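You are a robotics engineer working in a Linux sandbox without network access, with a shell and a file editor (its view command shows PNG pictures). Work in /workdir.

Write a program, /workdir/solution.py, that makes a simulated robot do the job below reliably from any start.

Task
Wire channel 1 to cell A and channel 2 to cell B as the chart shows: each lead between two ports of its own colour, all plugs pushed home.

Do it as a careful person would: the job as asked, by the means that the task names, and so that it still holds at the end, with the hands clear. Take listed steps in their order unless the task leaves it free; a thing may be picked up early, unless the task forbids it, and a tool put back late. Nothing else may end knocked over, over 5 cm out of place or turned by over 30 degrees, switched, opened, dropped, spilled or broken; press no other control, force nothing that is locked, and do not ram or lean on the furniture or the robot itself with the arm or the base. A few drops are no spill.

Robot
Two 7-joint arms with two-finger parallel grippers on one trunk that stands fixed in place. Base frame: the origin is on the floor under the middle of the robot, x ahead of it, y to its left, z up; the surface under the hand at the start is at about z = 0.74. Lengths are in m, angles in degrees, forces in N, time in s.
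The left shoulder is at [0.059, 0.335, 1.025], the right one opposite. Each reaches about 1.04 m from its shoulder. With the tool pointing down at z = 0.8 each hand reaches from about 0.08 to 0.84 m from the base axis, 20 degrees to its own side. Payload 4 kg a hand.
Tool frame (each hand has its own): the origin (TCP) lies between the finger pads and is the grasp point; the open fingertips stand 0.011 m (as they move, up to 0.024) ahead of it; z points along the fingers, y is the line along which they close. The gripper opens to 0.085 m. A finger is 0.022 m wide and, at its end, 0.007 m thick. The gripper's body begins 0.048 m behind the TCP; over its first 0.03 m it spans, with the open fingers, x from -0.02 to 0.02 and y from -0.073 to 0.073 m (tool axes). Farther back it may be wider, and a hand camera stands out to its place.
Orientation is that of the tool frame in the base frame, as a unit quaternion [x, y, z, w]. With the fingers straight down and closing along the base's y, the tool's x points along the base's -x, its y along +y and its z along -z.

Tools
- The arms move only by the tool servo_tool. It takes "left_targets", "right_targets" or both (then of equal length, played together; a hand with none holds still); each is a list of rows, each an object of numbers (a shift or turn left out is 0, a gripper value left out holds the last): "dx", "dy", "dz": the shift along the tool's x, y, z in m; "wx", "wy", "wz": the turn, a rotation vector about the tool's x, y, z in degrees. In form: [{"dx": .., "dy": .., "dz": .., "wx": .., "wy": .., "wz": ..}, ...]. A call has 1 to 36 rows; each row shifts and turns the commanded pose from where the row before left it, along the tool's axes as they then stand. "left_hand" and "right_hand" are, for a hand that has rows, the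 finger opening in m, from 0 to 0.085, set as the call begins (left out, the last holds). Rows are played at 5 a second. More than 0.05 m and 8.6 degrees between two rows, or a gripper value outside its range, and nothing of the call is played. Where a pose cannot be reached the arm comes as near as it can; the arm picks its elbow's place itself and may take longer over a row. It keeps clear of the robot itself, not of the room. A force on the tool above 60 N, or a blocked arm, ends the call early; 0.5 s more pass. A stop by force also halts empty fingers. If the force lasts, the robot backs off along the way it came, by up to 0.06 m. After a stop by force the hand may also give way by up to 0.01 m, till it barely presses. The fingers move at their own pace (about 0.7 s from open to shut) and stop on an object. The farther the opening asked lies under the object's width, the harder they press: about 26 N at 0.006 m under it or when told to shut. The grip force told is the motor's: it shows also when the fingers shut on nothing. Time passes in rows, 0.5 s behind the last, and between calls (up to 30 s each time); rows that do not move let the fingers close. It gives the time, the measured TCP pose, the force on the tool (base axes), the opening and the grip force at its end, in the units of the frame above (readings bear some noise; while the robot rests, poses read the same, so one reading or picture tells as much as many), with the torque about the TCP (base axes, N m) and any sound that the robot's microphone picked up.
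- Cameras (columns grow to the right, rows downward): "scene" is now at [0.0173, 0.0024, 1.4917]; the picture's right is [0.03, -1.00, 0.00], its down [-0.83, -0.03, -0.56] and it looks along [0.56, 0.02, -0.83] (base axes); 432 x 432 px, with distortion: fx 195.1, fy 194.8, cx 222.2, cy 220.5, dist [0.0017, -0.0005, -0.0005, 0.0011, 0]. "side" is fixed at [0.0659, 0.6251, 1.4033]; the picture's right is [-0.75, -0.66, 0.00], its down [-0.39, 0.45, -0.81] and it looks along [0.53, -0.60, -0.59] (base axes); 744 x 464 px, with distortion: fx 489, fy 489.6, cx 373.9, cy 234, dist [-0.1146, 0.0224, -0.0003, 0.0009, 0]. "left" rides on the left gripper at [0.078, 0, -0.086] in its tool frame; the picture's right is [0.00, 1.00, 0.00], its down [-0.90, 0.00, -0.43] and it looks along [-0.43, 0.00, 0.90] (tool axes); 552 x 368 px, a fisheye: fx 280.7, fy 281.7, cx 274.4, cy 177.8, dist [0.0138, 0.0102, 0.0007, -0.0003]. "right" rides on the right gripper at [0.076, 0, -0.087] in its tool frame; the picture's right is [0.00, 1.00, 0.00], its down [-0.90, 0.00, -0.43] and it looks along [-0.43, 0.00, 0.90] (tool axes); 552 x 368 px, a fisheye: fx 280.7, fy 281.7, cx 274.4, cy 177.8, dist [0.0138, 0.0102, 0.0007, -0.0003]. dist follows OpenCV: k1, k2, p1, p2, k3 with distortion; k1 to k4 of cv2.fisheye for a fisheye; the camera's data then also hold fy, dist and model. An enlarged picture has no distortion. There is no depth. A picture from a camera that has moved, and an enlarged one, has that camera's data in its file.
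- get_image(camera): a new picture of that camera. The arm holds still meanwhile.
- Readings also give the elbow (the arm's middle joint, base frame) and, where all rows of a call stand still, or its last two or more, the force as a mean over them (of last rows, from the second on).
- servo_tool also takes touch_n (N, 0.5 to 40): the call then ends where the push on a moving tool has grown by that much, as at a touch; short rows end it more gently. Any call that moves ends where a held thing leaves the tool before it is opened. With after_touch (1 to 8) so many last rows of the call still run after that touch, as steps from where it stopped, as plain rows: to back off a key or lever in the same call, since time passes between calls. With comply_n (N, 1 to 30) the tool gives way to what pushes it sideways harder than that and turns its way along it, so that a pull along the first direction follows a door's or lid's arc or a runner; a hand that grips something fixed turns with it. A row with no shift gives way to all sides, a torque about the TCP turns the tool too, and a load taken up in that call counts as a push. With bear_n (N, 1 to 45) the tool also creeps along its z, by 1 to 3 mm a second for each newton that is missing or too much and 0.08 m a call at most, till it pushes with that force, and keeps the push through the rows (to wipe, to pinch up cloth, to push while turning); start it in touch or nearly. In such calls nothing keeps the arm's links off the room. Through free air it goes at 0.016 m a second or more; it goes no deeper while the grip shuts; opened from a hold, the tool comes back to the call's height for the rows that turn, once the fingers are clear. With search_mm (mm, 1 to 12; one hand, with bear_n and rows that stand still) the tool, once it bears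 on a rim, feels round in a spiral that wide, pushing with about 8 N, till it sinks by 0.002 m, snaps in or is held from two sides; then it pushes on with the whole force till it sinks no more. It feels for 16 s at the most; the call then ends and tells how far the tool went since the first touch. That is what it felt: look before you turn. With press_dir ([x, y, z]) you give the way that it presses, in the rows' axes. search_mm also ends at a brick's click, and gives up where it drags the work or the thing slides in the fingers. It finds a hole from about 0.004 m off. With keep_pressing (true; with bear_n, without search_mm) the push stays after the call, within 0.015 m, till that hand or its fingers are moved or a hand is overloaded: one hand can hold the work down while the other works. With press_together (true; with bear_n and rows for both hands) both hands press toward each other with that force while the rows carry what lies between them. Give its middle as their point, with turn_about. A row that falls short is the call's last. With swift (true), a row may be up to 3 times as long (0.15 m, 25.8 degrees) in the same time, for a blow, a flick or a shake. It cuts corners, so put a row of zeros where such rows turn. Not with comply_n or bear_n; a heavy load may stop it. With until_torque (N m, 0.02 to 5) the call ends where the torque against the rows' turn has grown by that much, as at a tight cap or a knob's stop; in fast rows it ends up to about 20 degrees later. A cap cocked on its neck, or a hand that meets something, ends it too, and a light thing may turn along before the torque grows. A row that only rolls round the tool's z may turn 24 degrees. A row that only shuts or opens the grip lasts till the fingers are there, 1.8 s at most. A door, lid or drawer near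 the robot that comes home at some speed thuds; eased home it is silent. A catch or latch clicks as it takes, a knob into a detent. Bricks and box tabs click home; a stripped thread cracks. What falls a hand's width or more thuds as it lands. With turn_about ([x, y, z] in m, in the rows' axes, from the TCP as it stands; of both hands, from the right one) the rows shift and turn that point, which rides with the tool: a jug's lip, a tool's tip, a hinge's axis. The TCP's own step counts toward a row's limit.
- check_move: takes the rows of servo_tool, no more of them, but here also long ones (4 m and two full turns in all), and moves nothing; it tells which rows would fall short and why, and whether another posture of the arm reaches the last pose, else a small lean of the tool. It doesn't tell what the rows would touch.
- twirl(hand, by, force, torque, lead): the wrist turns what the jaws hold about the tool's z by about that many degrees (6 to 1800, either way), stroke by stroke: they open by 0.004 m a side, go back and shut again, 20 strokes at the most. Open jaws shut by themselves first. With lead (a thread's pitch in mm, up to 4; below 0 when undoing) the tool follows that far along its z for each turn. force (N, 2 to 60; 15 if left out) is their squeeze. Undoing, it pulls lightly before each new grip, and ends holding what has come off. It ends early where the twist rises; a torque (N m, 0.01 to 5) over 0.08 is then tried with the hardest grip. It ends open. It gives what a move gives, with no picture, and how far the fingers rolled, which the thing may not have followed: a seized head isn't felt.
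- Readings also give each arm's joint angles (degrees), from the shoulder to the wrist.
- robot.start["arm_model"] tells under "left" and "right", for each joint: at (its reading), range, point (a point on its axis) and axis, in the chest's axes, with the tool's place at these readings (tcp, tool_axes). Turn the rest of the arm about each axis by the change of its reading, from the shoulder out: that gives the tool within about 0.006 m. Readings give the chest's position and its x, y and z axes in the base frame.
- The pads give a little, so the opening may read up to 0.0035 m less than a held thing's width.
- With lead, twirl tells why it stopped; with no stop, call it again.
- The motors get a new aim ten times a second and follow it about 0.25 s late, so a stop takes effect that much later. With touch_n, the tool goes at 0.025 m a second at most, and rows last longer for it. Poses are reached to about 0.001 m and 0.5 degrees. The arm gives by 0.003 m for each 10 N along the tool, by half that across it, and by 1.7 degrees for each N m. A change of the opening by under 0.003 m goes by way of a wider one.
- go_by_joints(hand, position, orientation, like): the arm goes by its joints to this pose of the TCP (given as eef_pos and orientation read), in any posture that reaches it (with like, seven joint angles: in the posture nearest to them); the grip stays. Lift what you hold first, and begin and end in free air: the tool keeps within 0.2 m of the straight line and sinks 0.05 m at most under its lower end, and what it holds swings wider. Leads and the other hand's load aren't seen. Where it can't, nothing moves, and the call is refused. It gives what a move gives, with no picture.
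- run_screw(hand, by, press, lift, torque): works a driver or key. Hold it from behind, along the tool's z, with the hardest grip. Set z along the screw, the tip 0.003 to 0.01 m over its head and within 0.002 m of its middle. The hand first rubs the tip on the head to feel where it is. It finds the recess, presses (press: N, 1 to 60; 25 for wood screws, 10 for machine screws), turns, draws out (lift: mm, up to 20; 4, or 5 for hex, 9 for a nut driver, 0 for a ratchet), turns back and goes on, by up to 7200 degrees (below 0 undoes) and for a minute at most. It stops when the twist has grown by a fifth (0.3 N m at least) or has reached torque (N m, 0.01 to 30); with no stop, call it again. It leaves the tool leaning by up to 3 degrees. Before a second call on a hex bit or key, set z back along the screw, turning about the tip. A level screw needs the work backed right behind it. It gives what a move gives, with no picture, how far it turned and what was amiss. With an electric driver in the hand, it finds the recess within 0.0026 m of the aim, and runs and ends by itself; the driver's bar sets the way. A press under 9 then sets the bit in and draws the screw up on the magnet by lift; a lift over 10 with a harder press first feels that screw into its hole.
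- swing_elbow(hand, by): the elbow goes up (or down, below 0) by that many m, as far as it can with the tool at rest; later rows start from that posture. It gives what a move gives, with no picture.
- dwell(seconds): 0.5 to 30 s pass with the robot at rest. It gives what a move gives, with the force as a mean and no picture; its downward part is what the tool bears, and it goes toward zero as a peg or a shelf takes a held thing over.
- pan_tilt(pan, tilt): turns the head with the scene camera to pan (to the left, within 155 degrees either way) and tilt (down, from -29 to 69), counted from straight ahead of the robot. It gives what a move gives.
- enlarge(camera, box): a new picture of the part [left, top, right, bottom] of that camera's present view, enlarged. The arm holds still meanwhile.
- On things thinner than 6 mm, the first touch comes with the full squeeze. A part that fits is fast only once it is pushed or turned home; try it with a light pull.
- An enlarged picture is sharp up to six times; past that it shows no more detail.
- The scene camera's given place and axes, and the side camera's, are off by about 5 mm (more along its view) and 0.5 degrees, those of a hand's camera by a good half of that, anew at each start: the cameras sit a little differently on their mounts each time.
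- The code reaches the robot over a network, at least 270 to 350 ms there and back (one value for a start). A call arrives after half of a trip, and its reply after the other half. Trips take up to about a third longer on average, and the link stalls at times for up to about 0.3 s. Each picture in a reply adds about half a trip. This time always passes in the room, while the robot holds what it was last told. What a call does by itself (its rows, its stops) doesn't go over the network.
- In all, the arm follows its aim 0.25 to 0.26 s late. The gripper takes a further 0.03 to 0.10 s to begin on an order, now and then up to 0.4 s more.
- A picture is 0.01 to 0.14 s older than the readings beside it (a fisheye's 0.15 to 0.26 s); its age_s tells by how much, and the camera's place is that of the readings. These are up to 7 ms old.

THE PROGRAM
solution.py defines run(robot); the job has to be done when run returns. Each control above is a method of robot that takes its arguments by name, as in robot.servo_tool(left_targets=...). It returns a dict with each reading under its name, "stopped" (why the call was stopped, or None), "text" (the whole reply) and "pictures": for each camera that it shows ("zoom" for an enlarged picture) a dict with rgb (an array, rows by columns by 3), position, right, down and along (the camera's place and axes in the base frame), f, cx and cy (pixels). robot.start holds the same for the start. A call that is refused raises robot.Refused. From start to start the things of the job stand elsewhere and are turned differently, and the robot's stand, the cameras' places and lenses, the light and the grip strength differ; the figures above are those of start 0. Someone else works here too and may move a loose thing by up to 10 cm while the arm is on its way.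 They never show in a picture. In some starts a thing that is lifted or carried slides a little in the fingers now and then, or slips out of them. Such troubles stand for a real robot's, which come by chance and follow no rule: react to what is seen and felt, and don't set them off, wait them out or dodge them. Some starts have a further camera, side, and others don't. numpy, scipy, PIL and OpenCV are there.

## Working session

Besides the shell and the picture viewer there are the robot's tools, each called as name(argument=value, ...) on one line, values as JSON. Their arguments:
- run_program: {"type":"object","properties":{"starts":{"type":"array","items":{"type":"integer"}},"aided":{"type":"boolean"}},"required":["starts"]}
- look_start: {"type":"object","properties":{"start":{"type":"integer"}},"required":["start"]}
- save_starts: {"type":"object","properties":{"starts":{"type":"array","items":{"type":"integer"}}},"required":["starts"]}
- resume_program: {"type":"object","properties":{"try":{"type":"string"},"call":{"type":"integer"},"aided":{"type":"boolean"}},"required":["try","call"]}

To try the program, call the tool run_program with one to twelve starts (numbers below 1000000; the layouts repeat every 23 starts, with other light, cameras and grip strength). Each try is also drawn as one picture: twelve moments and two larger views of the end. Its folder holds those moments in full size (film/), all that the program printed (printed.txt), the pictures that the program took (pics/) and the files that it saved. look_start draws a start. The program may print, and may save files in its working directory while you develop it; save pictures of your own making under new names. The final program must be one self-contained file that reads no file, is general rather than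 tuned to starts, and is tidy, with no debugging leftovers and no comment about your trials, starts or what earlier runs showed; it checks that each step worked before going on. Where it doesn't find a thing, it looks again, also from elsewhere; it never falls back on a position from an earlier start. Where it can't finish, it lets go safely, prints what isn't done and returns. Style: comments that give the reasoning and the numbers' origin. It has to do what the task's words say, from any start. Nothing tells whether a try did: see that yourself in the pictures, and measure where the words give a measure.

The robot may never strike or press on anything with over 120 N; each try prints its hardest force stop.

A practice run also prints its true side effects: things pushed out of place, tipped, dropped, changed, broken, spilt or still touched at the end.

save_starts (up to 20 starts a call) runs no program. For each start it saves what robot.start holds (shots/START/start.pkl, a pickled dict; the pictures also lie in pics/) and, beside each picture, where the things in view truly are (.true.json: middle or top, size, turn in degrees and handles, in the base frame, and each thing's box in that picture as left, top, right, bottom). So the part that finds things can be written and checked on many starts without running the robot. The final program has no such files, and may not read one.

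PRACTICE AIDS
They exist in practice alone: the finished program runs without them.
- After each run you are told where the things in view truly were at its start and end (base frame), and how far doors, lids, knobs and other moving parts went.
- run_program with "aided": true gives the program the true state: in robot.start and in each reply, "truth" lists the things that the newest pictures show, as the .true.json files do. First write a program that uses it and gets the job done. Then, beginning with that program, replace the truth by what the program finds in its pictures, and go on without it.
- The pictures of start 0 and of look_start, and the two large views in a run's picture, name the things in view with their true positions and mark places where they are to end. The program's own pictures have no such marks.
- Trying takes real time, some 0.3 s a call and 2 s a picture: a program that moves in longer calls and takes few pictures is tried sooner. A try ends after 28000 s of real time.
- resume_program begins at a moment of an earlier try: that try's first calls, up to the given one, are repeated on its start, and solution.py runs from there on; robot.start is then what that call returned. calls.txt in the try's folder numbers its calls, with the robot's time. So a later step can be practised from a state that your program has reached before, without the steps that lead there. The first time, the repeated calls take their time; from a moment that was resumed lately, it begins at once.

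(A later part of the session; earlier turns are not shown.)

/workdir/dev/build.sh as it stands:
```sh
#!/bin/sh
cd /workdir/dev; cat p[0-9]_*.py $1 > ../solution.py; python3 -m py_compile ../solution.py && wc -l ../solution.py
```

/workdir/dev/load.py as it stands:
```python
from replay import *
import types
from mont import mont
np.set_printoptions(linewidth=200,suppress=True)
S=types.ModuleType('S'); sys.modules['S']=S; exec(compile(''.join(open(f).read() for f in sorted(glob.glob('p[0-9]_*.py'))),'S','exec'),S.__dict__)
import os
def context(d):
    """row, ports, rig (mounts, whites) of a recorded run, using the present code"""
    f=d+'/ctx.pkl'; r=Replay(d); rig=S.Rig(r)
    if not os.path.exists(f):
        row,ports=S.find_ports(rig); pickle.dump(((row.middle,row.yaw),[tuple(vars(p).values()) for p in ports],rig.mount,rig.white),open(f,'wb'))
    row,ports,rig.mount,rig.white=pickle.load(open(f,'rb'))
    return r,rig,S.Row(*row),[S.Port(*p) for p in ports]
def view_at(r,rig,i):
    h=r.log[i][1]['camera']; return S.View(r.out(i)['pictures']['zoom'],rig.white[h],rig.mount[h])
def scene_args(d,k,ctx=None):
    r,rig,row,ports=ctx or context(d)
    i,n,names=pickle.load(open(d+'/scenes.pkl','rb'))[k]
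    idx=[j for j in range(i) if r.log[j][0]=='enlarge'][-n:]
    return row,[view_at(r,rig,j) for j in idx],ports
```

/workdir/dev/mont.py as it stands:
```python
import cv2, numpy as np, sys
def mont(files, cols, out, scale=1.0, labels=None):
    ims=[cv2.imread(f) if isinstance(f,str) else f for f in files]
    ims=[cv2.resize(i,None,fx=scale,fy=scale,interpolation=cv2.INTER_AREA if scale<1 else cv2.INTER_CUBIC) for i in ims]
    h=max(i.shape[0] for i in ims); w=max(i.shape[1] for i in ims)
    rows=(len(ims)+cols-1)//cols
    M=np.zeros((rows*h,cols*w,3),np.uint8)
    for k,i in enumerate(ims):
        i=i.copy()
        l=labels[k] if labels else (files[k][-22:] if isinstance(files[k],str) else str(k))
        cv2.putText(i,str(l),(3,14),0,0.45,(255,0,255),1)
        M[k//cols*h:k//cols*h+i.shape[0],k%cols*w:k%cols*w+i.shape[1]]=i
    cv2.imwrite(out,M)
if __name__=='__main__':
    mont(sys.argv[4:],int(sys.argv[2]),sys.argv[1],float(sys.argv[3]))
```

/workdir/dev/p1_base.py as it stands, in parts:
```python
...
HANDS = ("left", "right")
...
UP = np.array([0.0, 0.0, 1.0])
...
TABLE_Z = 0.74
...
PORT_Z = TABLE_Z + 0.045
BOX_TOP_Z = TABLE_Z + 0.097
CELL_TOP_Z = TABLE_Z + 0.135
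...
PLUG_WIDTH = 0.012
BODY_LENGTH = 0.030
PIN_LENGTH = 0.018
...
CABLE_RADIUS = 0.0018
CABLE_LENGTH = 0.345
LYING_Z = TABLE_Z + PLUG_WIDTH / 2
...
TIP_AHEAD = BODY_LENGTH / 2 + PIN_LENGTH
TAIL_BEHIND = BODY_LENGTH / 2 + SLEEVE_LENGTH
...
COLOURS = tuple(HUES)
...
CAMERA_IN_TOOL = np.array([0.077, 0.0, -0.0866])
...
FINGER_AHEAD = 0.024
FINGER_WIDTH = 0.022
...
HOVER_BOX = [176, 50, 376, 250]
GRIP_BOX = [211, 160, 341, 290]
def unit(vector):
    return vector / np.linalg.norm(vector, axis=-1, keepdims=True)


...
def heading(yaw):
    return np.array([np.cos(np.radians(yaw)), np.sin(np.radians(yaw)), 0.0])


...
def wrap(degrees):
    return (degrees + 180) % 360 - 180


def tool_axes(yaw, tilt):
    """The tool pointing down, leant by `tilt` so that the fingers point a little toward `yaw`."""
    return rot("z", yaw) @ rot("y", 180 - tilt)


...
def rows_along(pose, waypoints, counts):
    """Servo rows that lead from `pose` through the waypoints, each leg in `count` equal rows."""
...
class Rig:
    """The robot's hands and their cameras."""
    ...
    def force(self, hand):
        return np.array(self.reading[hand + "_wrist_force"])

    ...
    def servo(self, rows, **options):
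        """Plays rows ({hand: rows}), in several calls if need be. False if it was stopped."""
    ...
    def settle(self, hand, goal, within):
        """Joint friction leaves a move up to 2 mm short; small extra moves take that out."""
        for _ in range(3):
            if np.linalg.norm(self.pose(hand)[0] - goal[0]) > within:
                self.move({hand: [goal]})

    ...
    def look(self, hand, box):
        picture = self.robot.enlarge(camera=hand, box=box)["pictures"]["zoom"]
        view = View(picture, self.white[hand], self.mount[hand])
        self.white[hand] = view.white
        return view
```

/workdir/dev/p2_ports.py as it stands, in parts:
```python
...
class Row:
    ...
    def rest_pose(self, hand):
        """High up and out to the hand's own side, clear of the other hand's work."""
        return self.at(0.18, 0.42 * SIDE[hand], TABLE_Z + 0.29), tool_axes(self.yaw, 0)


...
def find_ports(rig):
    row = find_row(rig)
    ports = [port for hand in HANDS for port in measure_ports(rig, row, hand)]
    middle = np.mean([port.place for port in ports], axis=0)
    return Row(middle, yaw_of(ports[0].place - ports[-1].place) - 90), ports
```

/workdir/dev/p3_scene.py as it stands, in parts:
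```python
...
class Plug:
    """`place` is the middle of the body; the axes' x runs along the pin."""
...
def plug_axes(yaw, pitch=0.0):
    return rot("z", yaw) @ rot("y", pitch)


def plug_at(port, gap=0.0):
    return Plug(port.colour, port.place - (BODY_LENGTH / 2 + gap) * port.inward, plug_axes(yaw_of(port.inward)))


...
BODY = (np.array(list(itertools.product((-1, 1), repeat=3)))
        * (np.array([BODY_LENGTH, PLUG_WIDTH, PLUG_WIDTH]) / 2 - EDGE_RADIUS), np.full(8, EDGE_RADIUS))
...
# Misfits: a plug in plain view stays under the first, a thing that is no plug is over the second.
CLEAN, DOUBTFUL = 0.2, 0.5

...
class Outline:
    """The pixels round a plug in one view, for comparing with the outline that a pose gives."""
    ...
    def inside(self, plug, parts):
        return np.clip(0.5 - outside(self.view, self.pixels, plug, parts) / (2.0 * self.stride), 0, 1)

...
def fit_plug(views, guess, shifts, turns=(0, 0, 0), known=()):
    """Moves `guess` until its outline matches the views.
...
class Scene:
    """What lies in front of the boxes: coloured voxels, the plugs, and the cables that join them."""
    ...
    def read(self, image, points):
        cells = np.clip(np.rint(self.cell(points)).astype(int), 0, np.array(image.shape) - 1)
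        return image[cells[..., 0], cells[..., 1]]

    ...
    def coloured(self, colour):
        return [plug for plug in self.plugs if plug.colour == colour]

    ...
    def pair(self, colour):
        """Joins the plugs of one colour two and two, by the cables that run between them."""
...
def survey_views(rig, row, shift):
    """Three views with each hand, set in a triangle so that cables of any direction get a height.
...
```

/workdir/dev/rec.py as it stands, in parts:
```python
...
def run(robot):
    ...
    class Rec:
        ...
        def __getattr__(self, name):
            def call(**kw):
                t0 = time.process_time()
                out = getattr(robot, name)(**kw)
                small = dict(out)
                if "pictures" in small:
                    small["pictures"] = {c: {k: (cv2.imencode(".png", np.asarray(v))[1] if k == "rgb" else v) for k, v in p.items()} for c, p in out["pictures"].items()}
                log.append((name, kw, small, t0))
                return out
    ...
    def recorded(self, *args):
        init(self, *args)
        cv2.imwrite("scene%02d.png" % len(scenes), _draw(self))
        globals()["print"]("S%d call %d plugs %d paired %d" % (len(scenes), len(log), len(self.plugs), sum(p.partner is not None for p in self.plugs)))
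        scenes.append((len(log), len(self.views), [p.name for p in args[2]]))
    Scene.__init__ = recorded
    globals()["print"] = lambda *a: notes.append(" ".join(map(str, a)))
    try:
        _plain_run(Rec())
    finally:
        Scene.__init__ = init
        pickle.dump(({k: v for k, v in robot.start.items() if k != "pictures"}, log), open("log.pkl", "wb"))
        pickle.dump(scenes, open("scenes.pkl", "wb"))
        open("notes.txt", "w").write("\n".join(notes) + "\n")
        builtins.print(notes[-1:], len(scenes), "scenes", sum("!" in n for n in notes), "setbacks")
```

```bash
cd /workdir/dev; sed -i 's/^CLEAN, DOUBTFUL = 0.2, 0.5/CLEAN, DOUBTFUL = 0.15, 0.5/' p3_scene.py
cat > p4_grasp.py <<'E'


# -------------------------------------------------------------------------------------- grasps

# The hand's outline, by distance behind the fingertips: half its width along the tool's x, and
# how far it stands out beyond the finger opening along y.
HULL_DEPTHS = (0.0, 0.010, 0.020, 0.036, 0.040, 0.070, 0.098, 0.102, 0.20)
HULL_X = (0.011, 0.011, 0.011, 0.011, 0.020, 0.020, 0.020, 0.040, 0.045)
HULL_Y = (0.007, 0.007, 0.013, 0.018, 0.022, 0.042, 0.055, 0.055, 0.055)
# Leant by 18 degrees the hand clears the boxes' top edge by 1 cm with the plug pushed home. The
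# other tilts serve near the robot, where the elbow is at its limit, and under seated plugs.
TILTS = (18, 10, 28)
# The fingers' middle along the plug: 3 mm behind the body's middle keeps them 7 mm off the face.
GRIP_AT = -0.003
WORK_OPEN = 0.026


def hand_outline(opening):
    """Points on the edges of the hand and its camera, from the fingertips, in the tool's axes."""
    depths = np.arange(0, 0.2, 0.008)
    half_x, half_y = np.interp(depths, HULL_DEPTHS, HULL_X), np.interp(depths, HULL_DEPTHS, HULL_Y) + opening / 2
    edges = [np.column_stack([x * half_x, y * half_y, -depths]) for x in (-1, 1) for y in (-1, 1)]
    camera = CAMERA_IN_TOOL - FINGER_AHEAD * UP + 0.025 * np.array(list(itertools.product((-1, 1), repeat=3)))
    return np.concatenate(edges + [camera])


HAND_OUTLINE = hand_outline(WORK_OPEN)


def room_from_boxes(row, tips, axes):
    """Clearance between the hand and the boxes; the cells' caps stand 12 mm behind the faces."""
    points = tips + HAND_OUTLINE @ axes.T
    before = row.before(points)
    return np.minimum(np.maximum(before, points[:, 2] - BOX_TOP_Z),
                      np.maximum(before + 0.012, points[:, 2] - CELL_TOP_Z)).min()


def room_from(balls, tips, axes, opening, whole=False):
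    """Clearance between balls (rows of x, y, z, radius) and a hand that has come along its z.

    Unless `whole`, only the fingertips' way counts: the fingers' slanted backs brush cables aside.
    """
    x, y, z = ((balls[:, :3] - tips) @ axes).T
    half_x, beyond = (np.interp(-z * whole, HULL_DEPTHS, sizes) for sizes in (HULL_X, HULL_Y))
    # The descent is by touch, so under the fingertips 2 mm less room will do.
    gaps = np.max([np.abs(x) - half_x, np.abs(y) - opening / 2 - beyond, z + 0.002], axis=0) - balls[:, 3]
    return gaps.min(initial=1.0)


def balls_of(plug):
    along = np.arange(-TAIL_BEHIND, TIP_AHEAD, 0.004)
    radii = np.where(np.abs(along) < BODY_LENGTH / 2 - 0.002, PLUG_WIDTH / 2, np.where(along > 0, 0.002, 0.0035))
    return np.column_stack([plug.along(along), radii])


class Surroundings:
    """The things near a plug, as balls: cables, loose plugs, and seated plugs, which do not yield."""

    def __init__(self, scene, plug):
        def near(parts):
            balls = np.concatenate([np.zeros((0, 4))] + parts)
            return balls[np.linalg.norm(balls[:, :3] - plug.place, axis=1) < 0.12]

        # Each plug brings its half of the cable; the plug's own first 7 cm pass between the fingers.
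        cables = [other.cable[14 * (other is plug):len(other.cable) // 2 + 1]
                  for other in scene.plugs if other.cable is not None] + [scene.strays]
        others = [other for other in scene.plugs if other is not plug]
        self.row = scene.row
        self.loose = near([balls_of(other) for other in others if not other.port])
        self.hard = near([balls_of(other) for other in others if other.port])
        self.soft = near([np.column_stack([points, np.full(len(points), CABLE_RADIUS)]) for points in cables] + [self.loose])

    def hard_room(self, tips, axes, opening):
        return min(room_from(self.hard, tips, axes, opening, whole=True), room_from_boxes(self.row, tips, axes) - 0.002)


@dataclass
class Grasp:
    """A way to a plug. The fingertips come down on `path[0]` and then follow the path."""
    plug: Plug
    axes: np.ndarray
    opening: float
    path: list
    cost: float
    back: float = 0.0

    def pose(self, tips, raised=0.0):
        return tips - (FINGER_AHEAD + raised) * self.axes[:, 2], self.axes


def grasp_styles():
    """Ways to grasp, with what each costs in itself, the plainest first.

    A cable that got between the fingers would be dragged along with the plug. So where one lies in
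    the way, the fingers come down beside the plug (`aside`) or farther along the lead (`station`)
    and push the cable off as they move in. With `lift` they stay above cables on the bench.
    """
    styles = [(abs(along - GRIP_AT) / 0.006 + lift / 0.002 + (WORK_OPEN - opening) / 0.006
               + (2 + abs(aside) / 0.02) * (aside != 0) + (3 + abs(station) / 0.02) * (station != 0),
               along, lift, opening, aside, station)
              for along, lift, opening, aside, station in itertools.product(
                  (GRIP_AT, 0.0, -0.008, -0.013), (0.0, 0.003), (WORK_OPEN, 0.020),
                  (0.0, -0.012, 0.012, -0.02, 0.02, -0.028, 0.028, -0.037, 0.037),
                  (0.0, -0.014, -0.028, -0.045, 0.016, 0.03, 0.046))
              if not (lift and station)]
    return sorted(styles)


GRASP_STYLES = grasp_styles()


def plan_grasp(plug, around, tilt, failed):
    """The cheapest grasp at a tilt. `failed` lists places where the fingers came down in vain."""
    def shortage(room):
        """One unit of cost for each millimetre under the 3 that the survey may be off."""
        return max(0.003 - room, 0) / 0.001

    level = plug_axes(plug.yaw, plug.pitch)
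    forward, left = level[:, 0], level[:, 1]
    axes = level @ tool_axes(0, tilt)
    corner = FINGER_WIDTH / 2 * abs(axes[2, 0])

    def tips_at(along, lift):
        # The fingertips' lowest corner goes to 1 mm above the plug's underside, and above the bench.
        height = 0.001 + lift - PLUG_WIDTH / 2 + FINGER_WIDTH / 2 * np.sin(np.radians(tilt))
        tips = plug.place + level @ [along, 0, height]
        return tips + max(TABLE_Z + 0.001 + corner - tips[2], 0) * UP

    best = None
    for cost, along, lift, opening, aside, station in GRASP_STYLES:
        if best and cost >= best.cost:
            break
        final, stop = tips_at(along, lift), tips_at(along + station, lift)
        path = [stop]
        if aside:
            # Going sideways, the fingertips pass 2.5 mm over whichever part of the lead is there.
            top = np.interp(along + station, (-0.04, -0.035, -0.028, -0.026, 0.026, 0.028, 0.043, 0.046),
                            (0.0036, 0.009, 0.0096, 0.012, 0.012, 0.008, 0.008, -0.0015))
            over = stop + max(top + 0.0015 - lift, 0) * UP
            path = [over + aside * left, over, stop]
        cost += shortage(room_from(around.soft, path[0], axes, opening))
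        cost += 4 * sum(np.linalg.norm(path[0] - place) < 0.007 for place in failed)
        if best and cost >= best.cost:
            continue
        if aside:
            # Only what is well above the fingertips has been pushed away.
            low = around.soft[around.soft[:, 2] < path[0][2] + 0.003]
            cost += shortage(room_from(low, stop, axes, opening))
        if station:
            path.append(final)
            cost += 3 * (room_from(around.loose, final, axes, opening) < 0)
        cost += 5 * max(shortage(around.hard_room(tips, axes, opening)) for tips in path)
        if not best or cost < best.cost:
            best = Grasp(plug, axes, opening, path, cost, back=0.025 * (station < 0))
    best.cost += abs(tilt - TILTS[0]) / 16
    # Before it is lifted, the plug is drawn back from under whatever is above its pin.
    for balls, most in ((around.soft, 0.03), (around.hard, 0.06)):
        x, y, z = ((balls[:, :3] - plug.place) @ level).T
        above = (np.abs(y) < 0.012) & (z > 0.002) & (x > -0.01)
        best.back = max(best.back, min(TIP_AHEAD + 0.007 - x[above].min(initial=1.0), most))
    return best
E
cat > p5_hand.py <<'E'


# ------------------------------------------------------------------------------------ handling

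class Setback(Exception):
    """One try at a plug did not work; the bench has to be surveyed again."""


# From this far up the fingertips are above the seated plugs and their cables.
HOVER = 0.07
CARRY_Z = PORT_Z + 0.035
# Gaps between pin and face: one at which the ring does not show behind the plug, one to aim from.
LOOK_GAP, AIM_GAP = 0.022, 0.005
# A port holds its plug with about 8 N; the boxes do not move under 25 N.
PUSH_FORCE = 20


def tool_pose(held, plug):
    """The tool pose that brings a held plug (given in the tool frame) to the pose of `plug`."""
    axes = plug.axes @ held.axes.T
    return plug.place - axes @ held.place, axes


def in_tool(plug, pose):
    place, axes = pose
    return Plug(plug.colour, axes.T @ (plug.place - place), axes.T @ plug.axes)


def squared(held):
    """The closed fingers centre a plug between them and turn it flat to their pads."""
    pin = unit(held.axes[:, 0] * [1, 0, 1])
    return Plug(held.colour, held.place * [1, 0, 1], np.column_stack([pin, [0, 1, 0], np.cross(pin, [0, 1, 0])]))


class Hand:
    """One hand at work, and the pose in its tool frame of the plug that it holds."""

    def __init__(self, rig, name, row):
        self.rig, self.name, self.row = rig, name, row
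        self.held = None
        self.pitch_bias = 0.0

    def pose(self):
        return self.rig.pose(self.name)

    def move(self, *waypoints, **options):
        return self.rig.move({self.name: list(waypoints)}, **options)

    def hold(self, plug):
        self.held = squared(in_tool(plug, self.pose()))

    def plug(self):
        place, axes = self.pose()
        return Plug(self.held.colour, place + axes @ self.held.place, axes @ self.held.axes)

    def pose_before(self, port, gap):
        return tool_pose(self.held, plug_at(port, PIN_LENGTH + gap))

    def check_grip(self, trouble):
        """The pads give a little, so the 12 mm body may read up to 3 mm less."""
        if not 0.009 < self.rig.opening(self.name) < 0.0138:
            self.held = None
            raise Setback(trouble)

    def can_reach(self, grasp, port):
        held = in_tool(grasp.plug, grasp.pose(grasp.path[-1]))
        waypoints = [grasp.pose(grasp.path[-1], HOVER), grasp.pose(grasp.path[0]), grasp.pose(grasp.path[-1])]
        if port:
            waypoints += [tool_pose(held, plug_at(port, gap)) for gap in (PIN_LENGTH + LOOK_GAP, -0.005)]
        rows = rows_along(self.pose(), waypoints, [2] * len(waypoints))
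        try:
            return "fall short" not in self.rig.robot.check_move(**{self.name + "_targets": rows})["text"]
        except self.rig.robot.Refused:
            return False

    def take(self, grasp):
        rig, plug = self.rig, grasp.plug
        other = HANDS[self.name == "left"]
        place, axes = grasp.pose(grasp.path[-1], HOVER)
        rig.move({self.name: [(place + 0.05 * UP, axes), (place, axes)], other: [self.row.rest_pose(other)] * 2},
                 grip=0.05, rest=2)
        # Someone may have moved the lead since the survey.
        seen = fit_plug([rig.look(self.name, HOVER_BOX)], plug, 0.004 * plug.axes.T[:2], (0, 0, 6))
        print("  hover", (plug.axes.T @ (seen.place - plug.place) * 1000).round(1), round(wrap(seen.yaw - plug.yaw), 1), round(seen.misfit, 2))
        if seen.misfit > plug.misfit + 0.35 or np.linalg.norm(seen.place - plug.place) > 0.005:
            raise Setback("the plug is no longer where it was")

        entry = grasp.path[0]
        self.move(grasp.pose(entry, HOVER), grasp.pose(entry, 0.05), step=0.012, grip=grasp.opening)
        rig.settle(self.name, grasp.pose(entry, 0.05), 0.0012)
        self.move(grasp.pose(entry), step=0.005, touch_n=5)
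        short = self.pose()[0][2] - grasp.pose(entry)[0][2]
        if short > 0.005:
            raise Setback("the fingers met something on the way down")
        if len(grasp.path) > 1:
            # Had the fingertips come down on the bench, they now slide just above it.
            clear = max(short + 0.0005, 0) * (entry[2] < grasp.path[-1][2] + 0.001) * UP
            self.move(*[grasp.pose(tips + clear) for tips in grasp.path[1:]], step=0.005, touch_n=8)
            if np.linalg.norm(self.pose()[0] - grasp.pose(grasp.path[-1])[0]) > 0.006:
                raise Setback("the fingers met something on the way in")
        rig.grip(self.name, 0.0)
        print("  grip short", round(short * 1000, 1), "width", rig.opening(self.name), rig.force(self.name))
        self.check_grip("the fingers did not close on the plug alone")

        # The plug still lies at its height, so one picture tells how far along it the fingers are.
        self.hold(Plug(plug.colour, plug.place, plug_axes(plug.yaw, plug.pitch)))
        guess, view = self.plug(), rig.look(self.name, GRIP_BOX)
        seen = fit_plug([view], guess, [0.004 * guess.axes[:, 0], 0.002 * guess.axes[:, 1]])
        self.hold(seen)
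        outline = Outline(view, seen)
        body = outline.inside(seen, [BODY])
        print("  ref", (guess.axes.T @ (seen.place - guess.place) * 1000).round(1), round(seen.misfit, 2), "own", round(body @ outline.own / body.sum(), 2), "others", round(body @ outline.others / body.sum(), 2))
        if body @ outline.others > 0.1 * body.sum() or body @ outline.own < 0.3 * body.sum():
            self.held = None
            raise Setback("another lead is between the fingers")
        self.pitch_bias = self.sight(view).pitch - self.plug().pitch

    def sight(self, view):
        """The held plug as a view shows it. Its distance from the camera cannot be seen and is kept."""
        guess = self.plug()
        across = np.cross(unit(guess.place - view.origin), guess.axes[:, 1])
        return fit_plug([view], guess, [0.005 * across, 0.002 * guess.axes[:, 1]], (0, 8, 0))

    def carry(self, port, back):
        plug = self.plug()
        low = plug.along(-back) + 0.003 * UP
        # While it turns, the pin keeps 2 cm from the faces.
        high = low * [1, 1, 0] + CARRY_Z * UP - max(TIP_AHEAD + 0.02 - self.row.before(low), 0) * port.inward
        place, axes = self.pose_before(port, LOOK_GAP)
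        done = self.move(*[tool_pose(self.held, Plug(plug.colour, spot, plug.axes)) for spot in (low, high)],
                         (place + (CARRY_Z - PORT_Z) * UP, axes), (place, axes), step=0.018, rest=2)
        print("  carried", self.rig.force(self.name), self.rig.opening(self.name), self.rig.reading["stopped"])
        self.check_grip("the plug slipped out on the way")
        if not done:
            raise Setback("the hand was stopped on the way")

    def push(self, port, search):
        """Feels the pin into its hole and pushes. Gives whether it snapped home, and how far it sank."""
        inward = self.pose()[1].T @ port.inward
        self.rig.servo({self.name: [self.rig.STILL] * 2}, bear_n=PUSH_FORCE, search_mm=search, press_dir=inward.tolist())
        reading = self.rig.reading
        went = reading.get(f"the {self.name} tool went since the first touch", np.zeros(3))
        print("  in", ((self.plug().along(TIP_AHEAD) - port.place) * 1000).round(1), went, reading.get("heard"), self.rig.force(self.name), reading["t"])
        return "snap" in str(reading.get("heard")), float(port.inward @ went)

    def insert(self, port):
        for search in (4, 7):
            # The plug may have slid in the fingers.
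            seen = self.sight(self.rig.look(self.name, GRIP_BOX))
            guess = self.plug()
            print("  held", (guess.axes.T @ (seen.place - guess.place) * 1000).round(1), "pitch", round(seen.pitch - self.pitch_bias, 1), round(self.pitch_bias, 1), round(seen.misfit, 2))
            self.hold(Plug(seen.colour, seen.place, plug_axes(seen.yaw, seen.pitch - self.pitch_bias)))
            place, axes = self.pose_before(port, -PIN_LENGTH)
            if room_from_boxes(self.row, place + FINGER_AHEAD * axes[:, 2], axes) < 0:
                raise Setback("held like this the plug cannot be pushed home")
            aim = self.pose_before(port, AIM_GAP)
            self.move(aim, step=0.01)
            self.rig.settle(self.name, aim, 0.0007)
            snapped, sank = self.push(port, search)
            if snapped:
                return
            self.check_grip("the plug slipped out at the port")
            if sank > 0.007:
                return self.push_again(port, PIN_LENGTH - sank)
            # The pin is on the face, which tells how far it really is from the camera.
            plug = self.plug()
            ray = plug.place - self.pose()[0] - self.pose()[1] @ CAMERA_IN_TOOL
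            miss = np.clip(plug.gap(port) - PIN_LENGTH + sank, -0.008, 0.008)
            self.hold(Plug(plug.colour, plug.place + ray * miss / (ray @ port.inward), plug.axes))
            self.move(self.pose_before(port, LOOK_GAP), step=0.01, rest=2)
        raise Setback("the pin did not find its hole")

    def push_again(self, port, gap):
        """A plug that went in askew jams. Let go, it lines up with the hole and can be gripped anew."""
        plug = plug_at(port, max(gap, 0))
        self.held = None
        self.rig.grip(self.name, 0.02)
        axes = plug.axes @ tool_axes(0, TILTS[0])
        self.move((plug.along(GRIP_AT - 0.003) - 0.002 * UP - FINGER_AHEAD * axes[:, 2], axes), step=0.005, touch_n=8)
        self.rig.grip(self.name, 0.0)
        self.check_grip("the plug fell out of its port")
        self.hold(plug)
        snapped, _ = self.push(port, 1)
        self.held = None
        if not snapped:
            raise Setback("the plug was not heard to snap home")

    def put_down(self):
        """Lowers the plug to the bench, back from the ports so that it is not under a seated one."""
        plug = self.plug()
        high = plug.place - max(0.075 - self.row.before(plug.place), 0) * heading(self.row.yaw)
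        low = high * [1, 1, 0] + (LYING_Z + 0.002) * UP
        self.move(*[tool_pose(self.held, Plug(plug.colour, spot, plug_axes(plug.yaw))) for spot in (high, low)],
                  step=0.005, touch_n=4)

    def let_go(self):
        self.held = None
        if self.rig.opening(self.name) < 0.018:
            self.rig.grip(self.name, 0.022)
        place, axes = self.pose()
        clear = place - 0.05 * axes[:, 2]
        self.move((clear, axes), (clear + max(TABLE_Z + 0.2 - clear[2], 0) * UP, axes), step=0.025, rest=0)
E
cat > p6_plan.py <<'E'


# ------------------------------------------------------------------------------------ planning

def mate_of(port, ports):
    """The port that the chart joins to this one."""
    return next(other for other in ports if other is not port and (other.hand, other.colour) == (port.hand, port.colour))


def open_leads(scene, ports):
    """For each unfinished lead, its loose plugs with the ports where they belong."""
    leads = []
    for colour in COLOURS:
        plugs = scene.coloured(colour)
        free = [port for port in ports if port.colour == colour and all(plug.port is not port for plug in plugs)]
        leads += [[(plug, mate_of(plug.partner.port, ports))] for plug in plugs
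                  if not plug.port and plug.partner and plug.partner.port and mate_of(plug.partner.port, ports) in free]
        pairs = [pair for pair in zip(free, free[1:]) if pair[0].hand == pair[1].hand]
        loose = sorted(((plug, plug.partner) for plug in plugs if plug.partner and not plug.port and not plug.partner.port
                        and scene.row.left(plug.place) > scene.row.left(plug.partner.place)),
                       key=lambda ends: -scene.row.left(ends[0].place + ends[1].place))
        if len(loose) == len(pairs):
            leads += [list(zip(ends, pair)) for ends, pair in zip(loose, pairs)]
    return leads


def finished_lead(first, second):
    """About where a lead will lie between two ports: an arch of the cable's length."""
    t = np.linspace(0, 1, 70)[:, None]
    start, end = (plug_at(port).along(-TAIL_BEHIND) for port in (first, second))
    for out in np.arange(0.05, 0.25, 0.005):
        cable = start + (end - start) * t ** 2 * (3 - 2 * t) - 3 * t * (1 - t) * out * first.inward
        if np.linalg.norm(np.diff(cable, axis=0), axis=1).sum() > 0.96 * CABLE_LENGTH:
            break
    return np.concatenate([cable] + [balls_of(plug_at(port))[:, :3] for port in (first, second)])


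def ranked_moves(scene, ports, failed):
    """Plugs to do next, as (cost, plug, port), the best first.

    A finished lead spans the bench where other plugs lie. So the leads are put in the order in
    which they cover the fewest loose plugs, and what is easy to grasp now is preferred.
    """
    row, leads = scene.row, open_leads(scene, ports)
    harm = np.zeros((len(leads),) * 2)
    for index, lead in enumerate(leads):
        cable = finished_lead(lead[0][1], mate_of(lead[0][1], ports))
        for later, other in enumerate(leads):
            for plug, _ in other * (later != index):
                gap = np.linalg.norm((cable - plug.place)[:, :2], axis=1).min()
                # Worst off are plugs under a seated one, and those on which a loop comes to lie.
                weight = np.interp(row.before(plug.place), (0.05, 0.075, 0.11, 0.14), (8, 4, 4, 6))
                harm[index, later] += weight * np.clip((0.032 - gap) / 0.015, 0, 1)
    orders = {order: sum(harm[pair] for pair in itertools.combinations(order, 2))
              for order in itertools.permutations(range(len(leads)))}
    moves = []
    for index, lead in enumerate(leads):
        cost = min(total for order, total in orders.items() if order[0] == index) - min(orders.values())
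        grasp_costs = [plan_grasp(plug, Surroundings(scene, plug), TILTS[0], failed).cost for plug, _ in lead]
        # The plug on the side to which the lead travels goes first, so that the cable makes no loop.
        leftward = sum(row.left(port.place) - row.left(plug.place) for plug, port in lead) > 0
        for end, (plug, port) in enumerate(lead):
            order_cost = -3 if len(lead) == 1 else 4 * (end == leftward)
            moves.append((cost + order_cost + grasp_costs[end] + 0.5 * (sum(grasp_costs) - grasp_costs[end]), plug, port))
    return sorted(moves, key=lambda move: move[0])


def choose_grasp(hands, scene, plug, port, failed):
    """The best grasp that one of the hands can reach, as (hand, grasp), or None."""
    around = Surroundings(scene, plug)
    grasps = [plan_grasp(plug, around, tilt, failed) for tilt in TILTS]
    # A port's own hand has measured it and needs not reach across.
    options = sorted(itertools.product(hands, grasps), key=lambda option: option[1].cost + 2 * (option[0].name != port.hand))
    return next(((hand, grasp) for hand, grasp in options
                 if grasp.cost < min(other.cost for other in grasps) + 6 and hand.can_reach(grasp, port)), None)


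def run(robot):
    rig = Rig(robot)
    row, ports = find_ports(rig)
    hands = [Hand(rig, name, row) for name in HANDS]
    failed = []
    for _ in range(17):
        scene = Scene(row, survey_views(rig, row, (0, 0)), ports)
        for cost, plug, port in ranked_moves(scene, ports, failed):
            if choice := choose_grasp(hands, scene, plug, port, failed):
                break
            print("  unreachable", port.name, round(plug.yaw))
        else:
            break
        hand, grasp = choice
        print(port.name, hand.name, "from", round(row.before(plug.place), 3), round(row.left(plug.place), 3), round(plug.place[2], 3), round(plug.yaw), round(plug.pitch), "cost", round(cost, 1), round(grasp.cost, 1),
              "tilt", round(np.degrees(np.arccos(-grasp.axes[2, 2]))), "open", grasp.opening, "entry", (plug.axes.T @ (grasp.path[0] - plug.place) * 1000).round(), "final", (plug.axes.T @ (grasp.path[-1] - plug.place) * 1000).round(), "back", round(grasp.back, 3))
        try:
            hand.take(grasp)
            hand.carry(port, grasp.back)
            hand.insert(port)
        except Setback as setback:
            print("  !", setback)
            failed.append(grasp.path[0])
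            if hand.held:
                hand.put_down()
        hand.let_go()
    print("seated", [round(plug.gap(plug.port) * 1000, 1) for plug in scene.plugs if plug.port])
E
python3 - <<'E'
s=open('rec.py').read()
s=s.replace("t0 = time.process_time()\n","t0 = (time.process_time(), time.time())\n")
s=s.replace("builtins.print(notes[-1:], len(scenes)","builtins.print(notes[-1].replace('np.float64',''), len(scenes)")
s=s.replace("        scenes.append(","        open('notes.txt', 'w').write('\\n'.join(notes) + '\\n')\n        scenes.append(")
open('rec.py','w').write(s)
E
cat > t11.py <<'E'
from load import *
for a in sys.argv[1:]:
    d,ks=a.split(':'); d='../runs/'+d; ctx=context(d)
    for k in map(int,ks.split(',')):
        args=scene_args(d,k,ctx); t=time.time(); sc=S.Scene(*args); t1=time.time(); M=S.ranked_moves(sc,ctx[3],[]); print(a,k,'%.1f %.1f'%(t1-t,time.time()-t1))
        for cost,plug,port in M:
            G=[S.plan_grasp(plug,S.Surroundings(sc,plug),t,[]) for t in S.TILTS]; g=min(G,key=lambda g:g.cost)
            print('  ',port.name,round(cost,1),(np.array([sc.row.before(plug.place),sc.row.left(plug.place)])*1000).round(),round(plug.yaw),np.round([g.cost for g in G],1),g.opening,(plug.axes.T@(g.path[0]-plug.place)*1000).round(),(plug.axes.T@(g.path[-1]-plug.place)*1000).round(),round(g.back,3))
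E
export OMP_NUM_THREADS=1 OPENBLAS_NUM_THREADS=1; python3 t11.py 008_start0:0,13 008_start7:6; ./build.sh rec.py
```

```text
008_start0:0,13 0 2.9 0.0
   green port of channel 2 0.0 [ 126. -218.] -9 [0.  0.5 0.6] 0.026 [-3. -0. -2.] [-3. -0. -2.] 0.0
   red port of cell A 1.8 [115. 184.] -7 [0.  0.5 0.6] 0.026 [-3.  0. -2.] [-3.  0. -2.] 0.0
   red port of cell B 3.2 [ 63. -52.] 32 [1.  1.5 1.6] 0.02 [-3. -0. -2.] [-3. -0. -2.] 0.0
   yellow port of cell B 3.8 [  77. -161.] -9 [0.  0.5 0.6] 0.026 [-3. -0. -2.] [-3. -0. -2.] 0.0
   green port of cell B 4.0 [ 133. -260.] -9 [0.  0.5 0.6] 0.026 [-3. -0. -2.] [-3. -0. -2.] 0.0
   green port of channel 1 5.8 [ 74. 257.] -16 [0.  0.5 0.6] 0.026 [-3.  0. -2.] [-3.  0. -2.] 0.0
   red port of channel 2 7.2 [ 87. -34.] 26 [1.  1.5 1.6] 0.02 [-3.  0. -2.] [-3.  0. -2.] 0.0
   red port of channel 1 7.6 [123. 142.] -5 [3.6 3.9 4.5] 0.026 [0. 0. 1.] [0. 0. 1.] 0.0
   yellow port of cell A 7.7 [50. 88.] -27 [0.  0.5 0.6] 0.026 [-3. -0. -2.] [-3. -0. -2.] 0.0
   yellow port of channel 2 7.8 [  43. -126.] -10 [0.  0.5 0.6] 0.026 [-3.  0. -2.] [-3.  0. -2.] 0.0
   green port of cell A 9.8 [ 62. 297.] -16 [0.  0.5 0.6] 0.026 [-3. -0. -2.] [-3. -0. -2.] 0.0
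   yellow port of channel 1 11.7 [68. 50.] -27 [0.  0.5 0.6] 0.026 [-3. -0. -2.] [-3. -0. -2.] 0.0
008_start0:0,13 13 5.6 0.5
   green port of cell B 3.1 [  53. -225.] -16 [3.4 5.2 3.6] 0.026 [-6. 27. 13.] [-3.  0. -2.] 0.033
   red port of channel 2 9.5 [ 78. -27.] 45 [0.  0.5 0.6] 0.026 [-3. -0. -2.] [-3. -0. -2.] 0.0
   red port of cell B 11.1 [ 58. -49.] 48 [11.1 42.5  5.3] 0.026 [-13.  20.  14.] [-13.   0.   0.] 0.0
   yellow port of channel 1 21.6 [69. 51.] -36 [2.6 3.9 3.2] 0.026 [ -3. -12.  12.] [-3.  0. -2.] 0.0
   yellow port of cell A 31.2 [46. 83.] -36 [29.9 43.7 16.1] 0.026 [-13.   0.   0.] [-13.   0.   0.] 0.031
008_start7:6 6 4.1 0.4
   yellow port of channel 2 1.2 [ 82. -91.] 37 [4.2 5.4 4.4] 0.026 [ -8. -28.  12.] [-8. -0. -2.] 0.03
   yellow port of cell A 4.3 [80. 76.] -5 [3.4 3.9 4. ] 0.026 [ -3. -28.  12.] [-3. -0. -2.] 0.03
   yellow port of channel 1 6.6 [84. 34.] -4 [0.  0.5 0.6] 0.026 [-3. -0. -2.] [-3. -0. -2.] 0.0
   red port of channel 2 9.6 [ 48. -24.] 9 [0.  0.5 0.6] 0.026 [-3.  0. -2.] [-3.  0. -2.] 0.0
   red port of cell B 11.1 [ 41. -65.] 9 [11.1 11.6 10.2] 0.026 [-8. 20. 14.] [-8.  0.  3.] 0.04
   red port of cell A 12.6 [ 98. 133.] 4 [8.3 9.7 8.1] 0.026 [-3. -0.  3.] [-3. -0.  3.] 0.0
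   red port of channel 1 16.8 [ 95. 120.] 9 [8.6 9.9 9.4] 0.026 [-8. -0.  1.] [-8. -0.  1.] 0.0
1339 ../solution.py
```

```bash
cd /workdir/dev; python3 - <<'E'
s=open('p4_grasp.py').read()
s=s.replace('''        """One unit of cost for each millimetre under the 3 that the survey may be off."""
        return max(0.003 - room, 0) / 0.001''','''        """One unit of cost for each millimetre under the 3 that the survey may be off, three under 0."""
        return (max(0.003 - room, 0) + 2 * max(-room, 0)) / 0.001''').replace("cost += 5 * max(shortage","cost += 2 * max(shortage")
open('p4_grasp.py','w').write(s)
E
export OMP_NUM_THREADS=1 OPENBLAS_NUM_THREADS=1; python3 t11.py 008_start0:13 008_start7:6; ./build.sh rec.py
```

```text
008_start0:13 13 5.7 0.3
   green port of cell B 3.1 [  53. -225.] -16 [3.4 5.2 3.6] 0.026 [-6. 27. 13.] [-3.  0. -2.] 0.033
   red port of channel 2 8.4 [ 78. -27.] 45 [0.  0.5 0.6] 0.026 [-3. -0. -2.] [-3. -0. -2.] 0.0
   red port of cell B 8.7 [ 58. -49.] 48 [ 8.7 37.5  5.3] 0.026 [-13.  20.  14.] [-13.   0.   0.] 0.0
   yellow port of channel 1 19.4 [69. 51.] -36 [2.6 3.9 3.2] 0.026 [ -3. -12.  12.] [-3.  0. -2.] 0.0
   yellow port of cell A 26.8 [46. 83.] -36 [25.5 43.9 13.9] 0.026 [-58.  37.   5.] [-13.   0.   0.] 0.031
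008_start7:6 6 4.2 0.6
   yellow port of channel 2 1.2 [ 82. -91.] 37 [4.2 5.4 4.4] 0.026 [ -8. -28.  12.] [-8. -0. -2.] 0.03
   yellow port of cell A 4.3 [80. 76.] -5 [3.4 3.9 4. ] 0.026 [ -3. -28.  12.] [-3. -0. -2.] 0.03
   yellow port of channel 1 6.6 [84. 34.] -4 [0.  0.5 0.6] 0.026 [-3. -0. -2.] [-3. -0. -2.] 0.0
   red port of channel 2 11.5 [ 48. -24.] 9 [0.  0.5 0.6] 0.026 [-3.  0. -2.] [-3.  0. -2.] 0.0
   red port of cell B 15.0 [ 41. -65.] 9 [15.  15.5 12.6] 0.026 [-8. 20. 14.] [-8.  0.  3.] 0.04
   red port of cell A 16.9 [ 98. 133.] 4 [12.  13.1 11.9] 0.02 [-48.  -0.   0.] [-3. -0.  0.] 0.025
   red port of channel 1 19.9 [ 95. 120.] 9 [ 9.9  9.9 11. ] 0.026 [46.  0. -3.] [ 0.  0. -3.] 0.0
1339 ../solution.py
```

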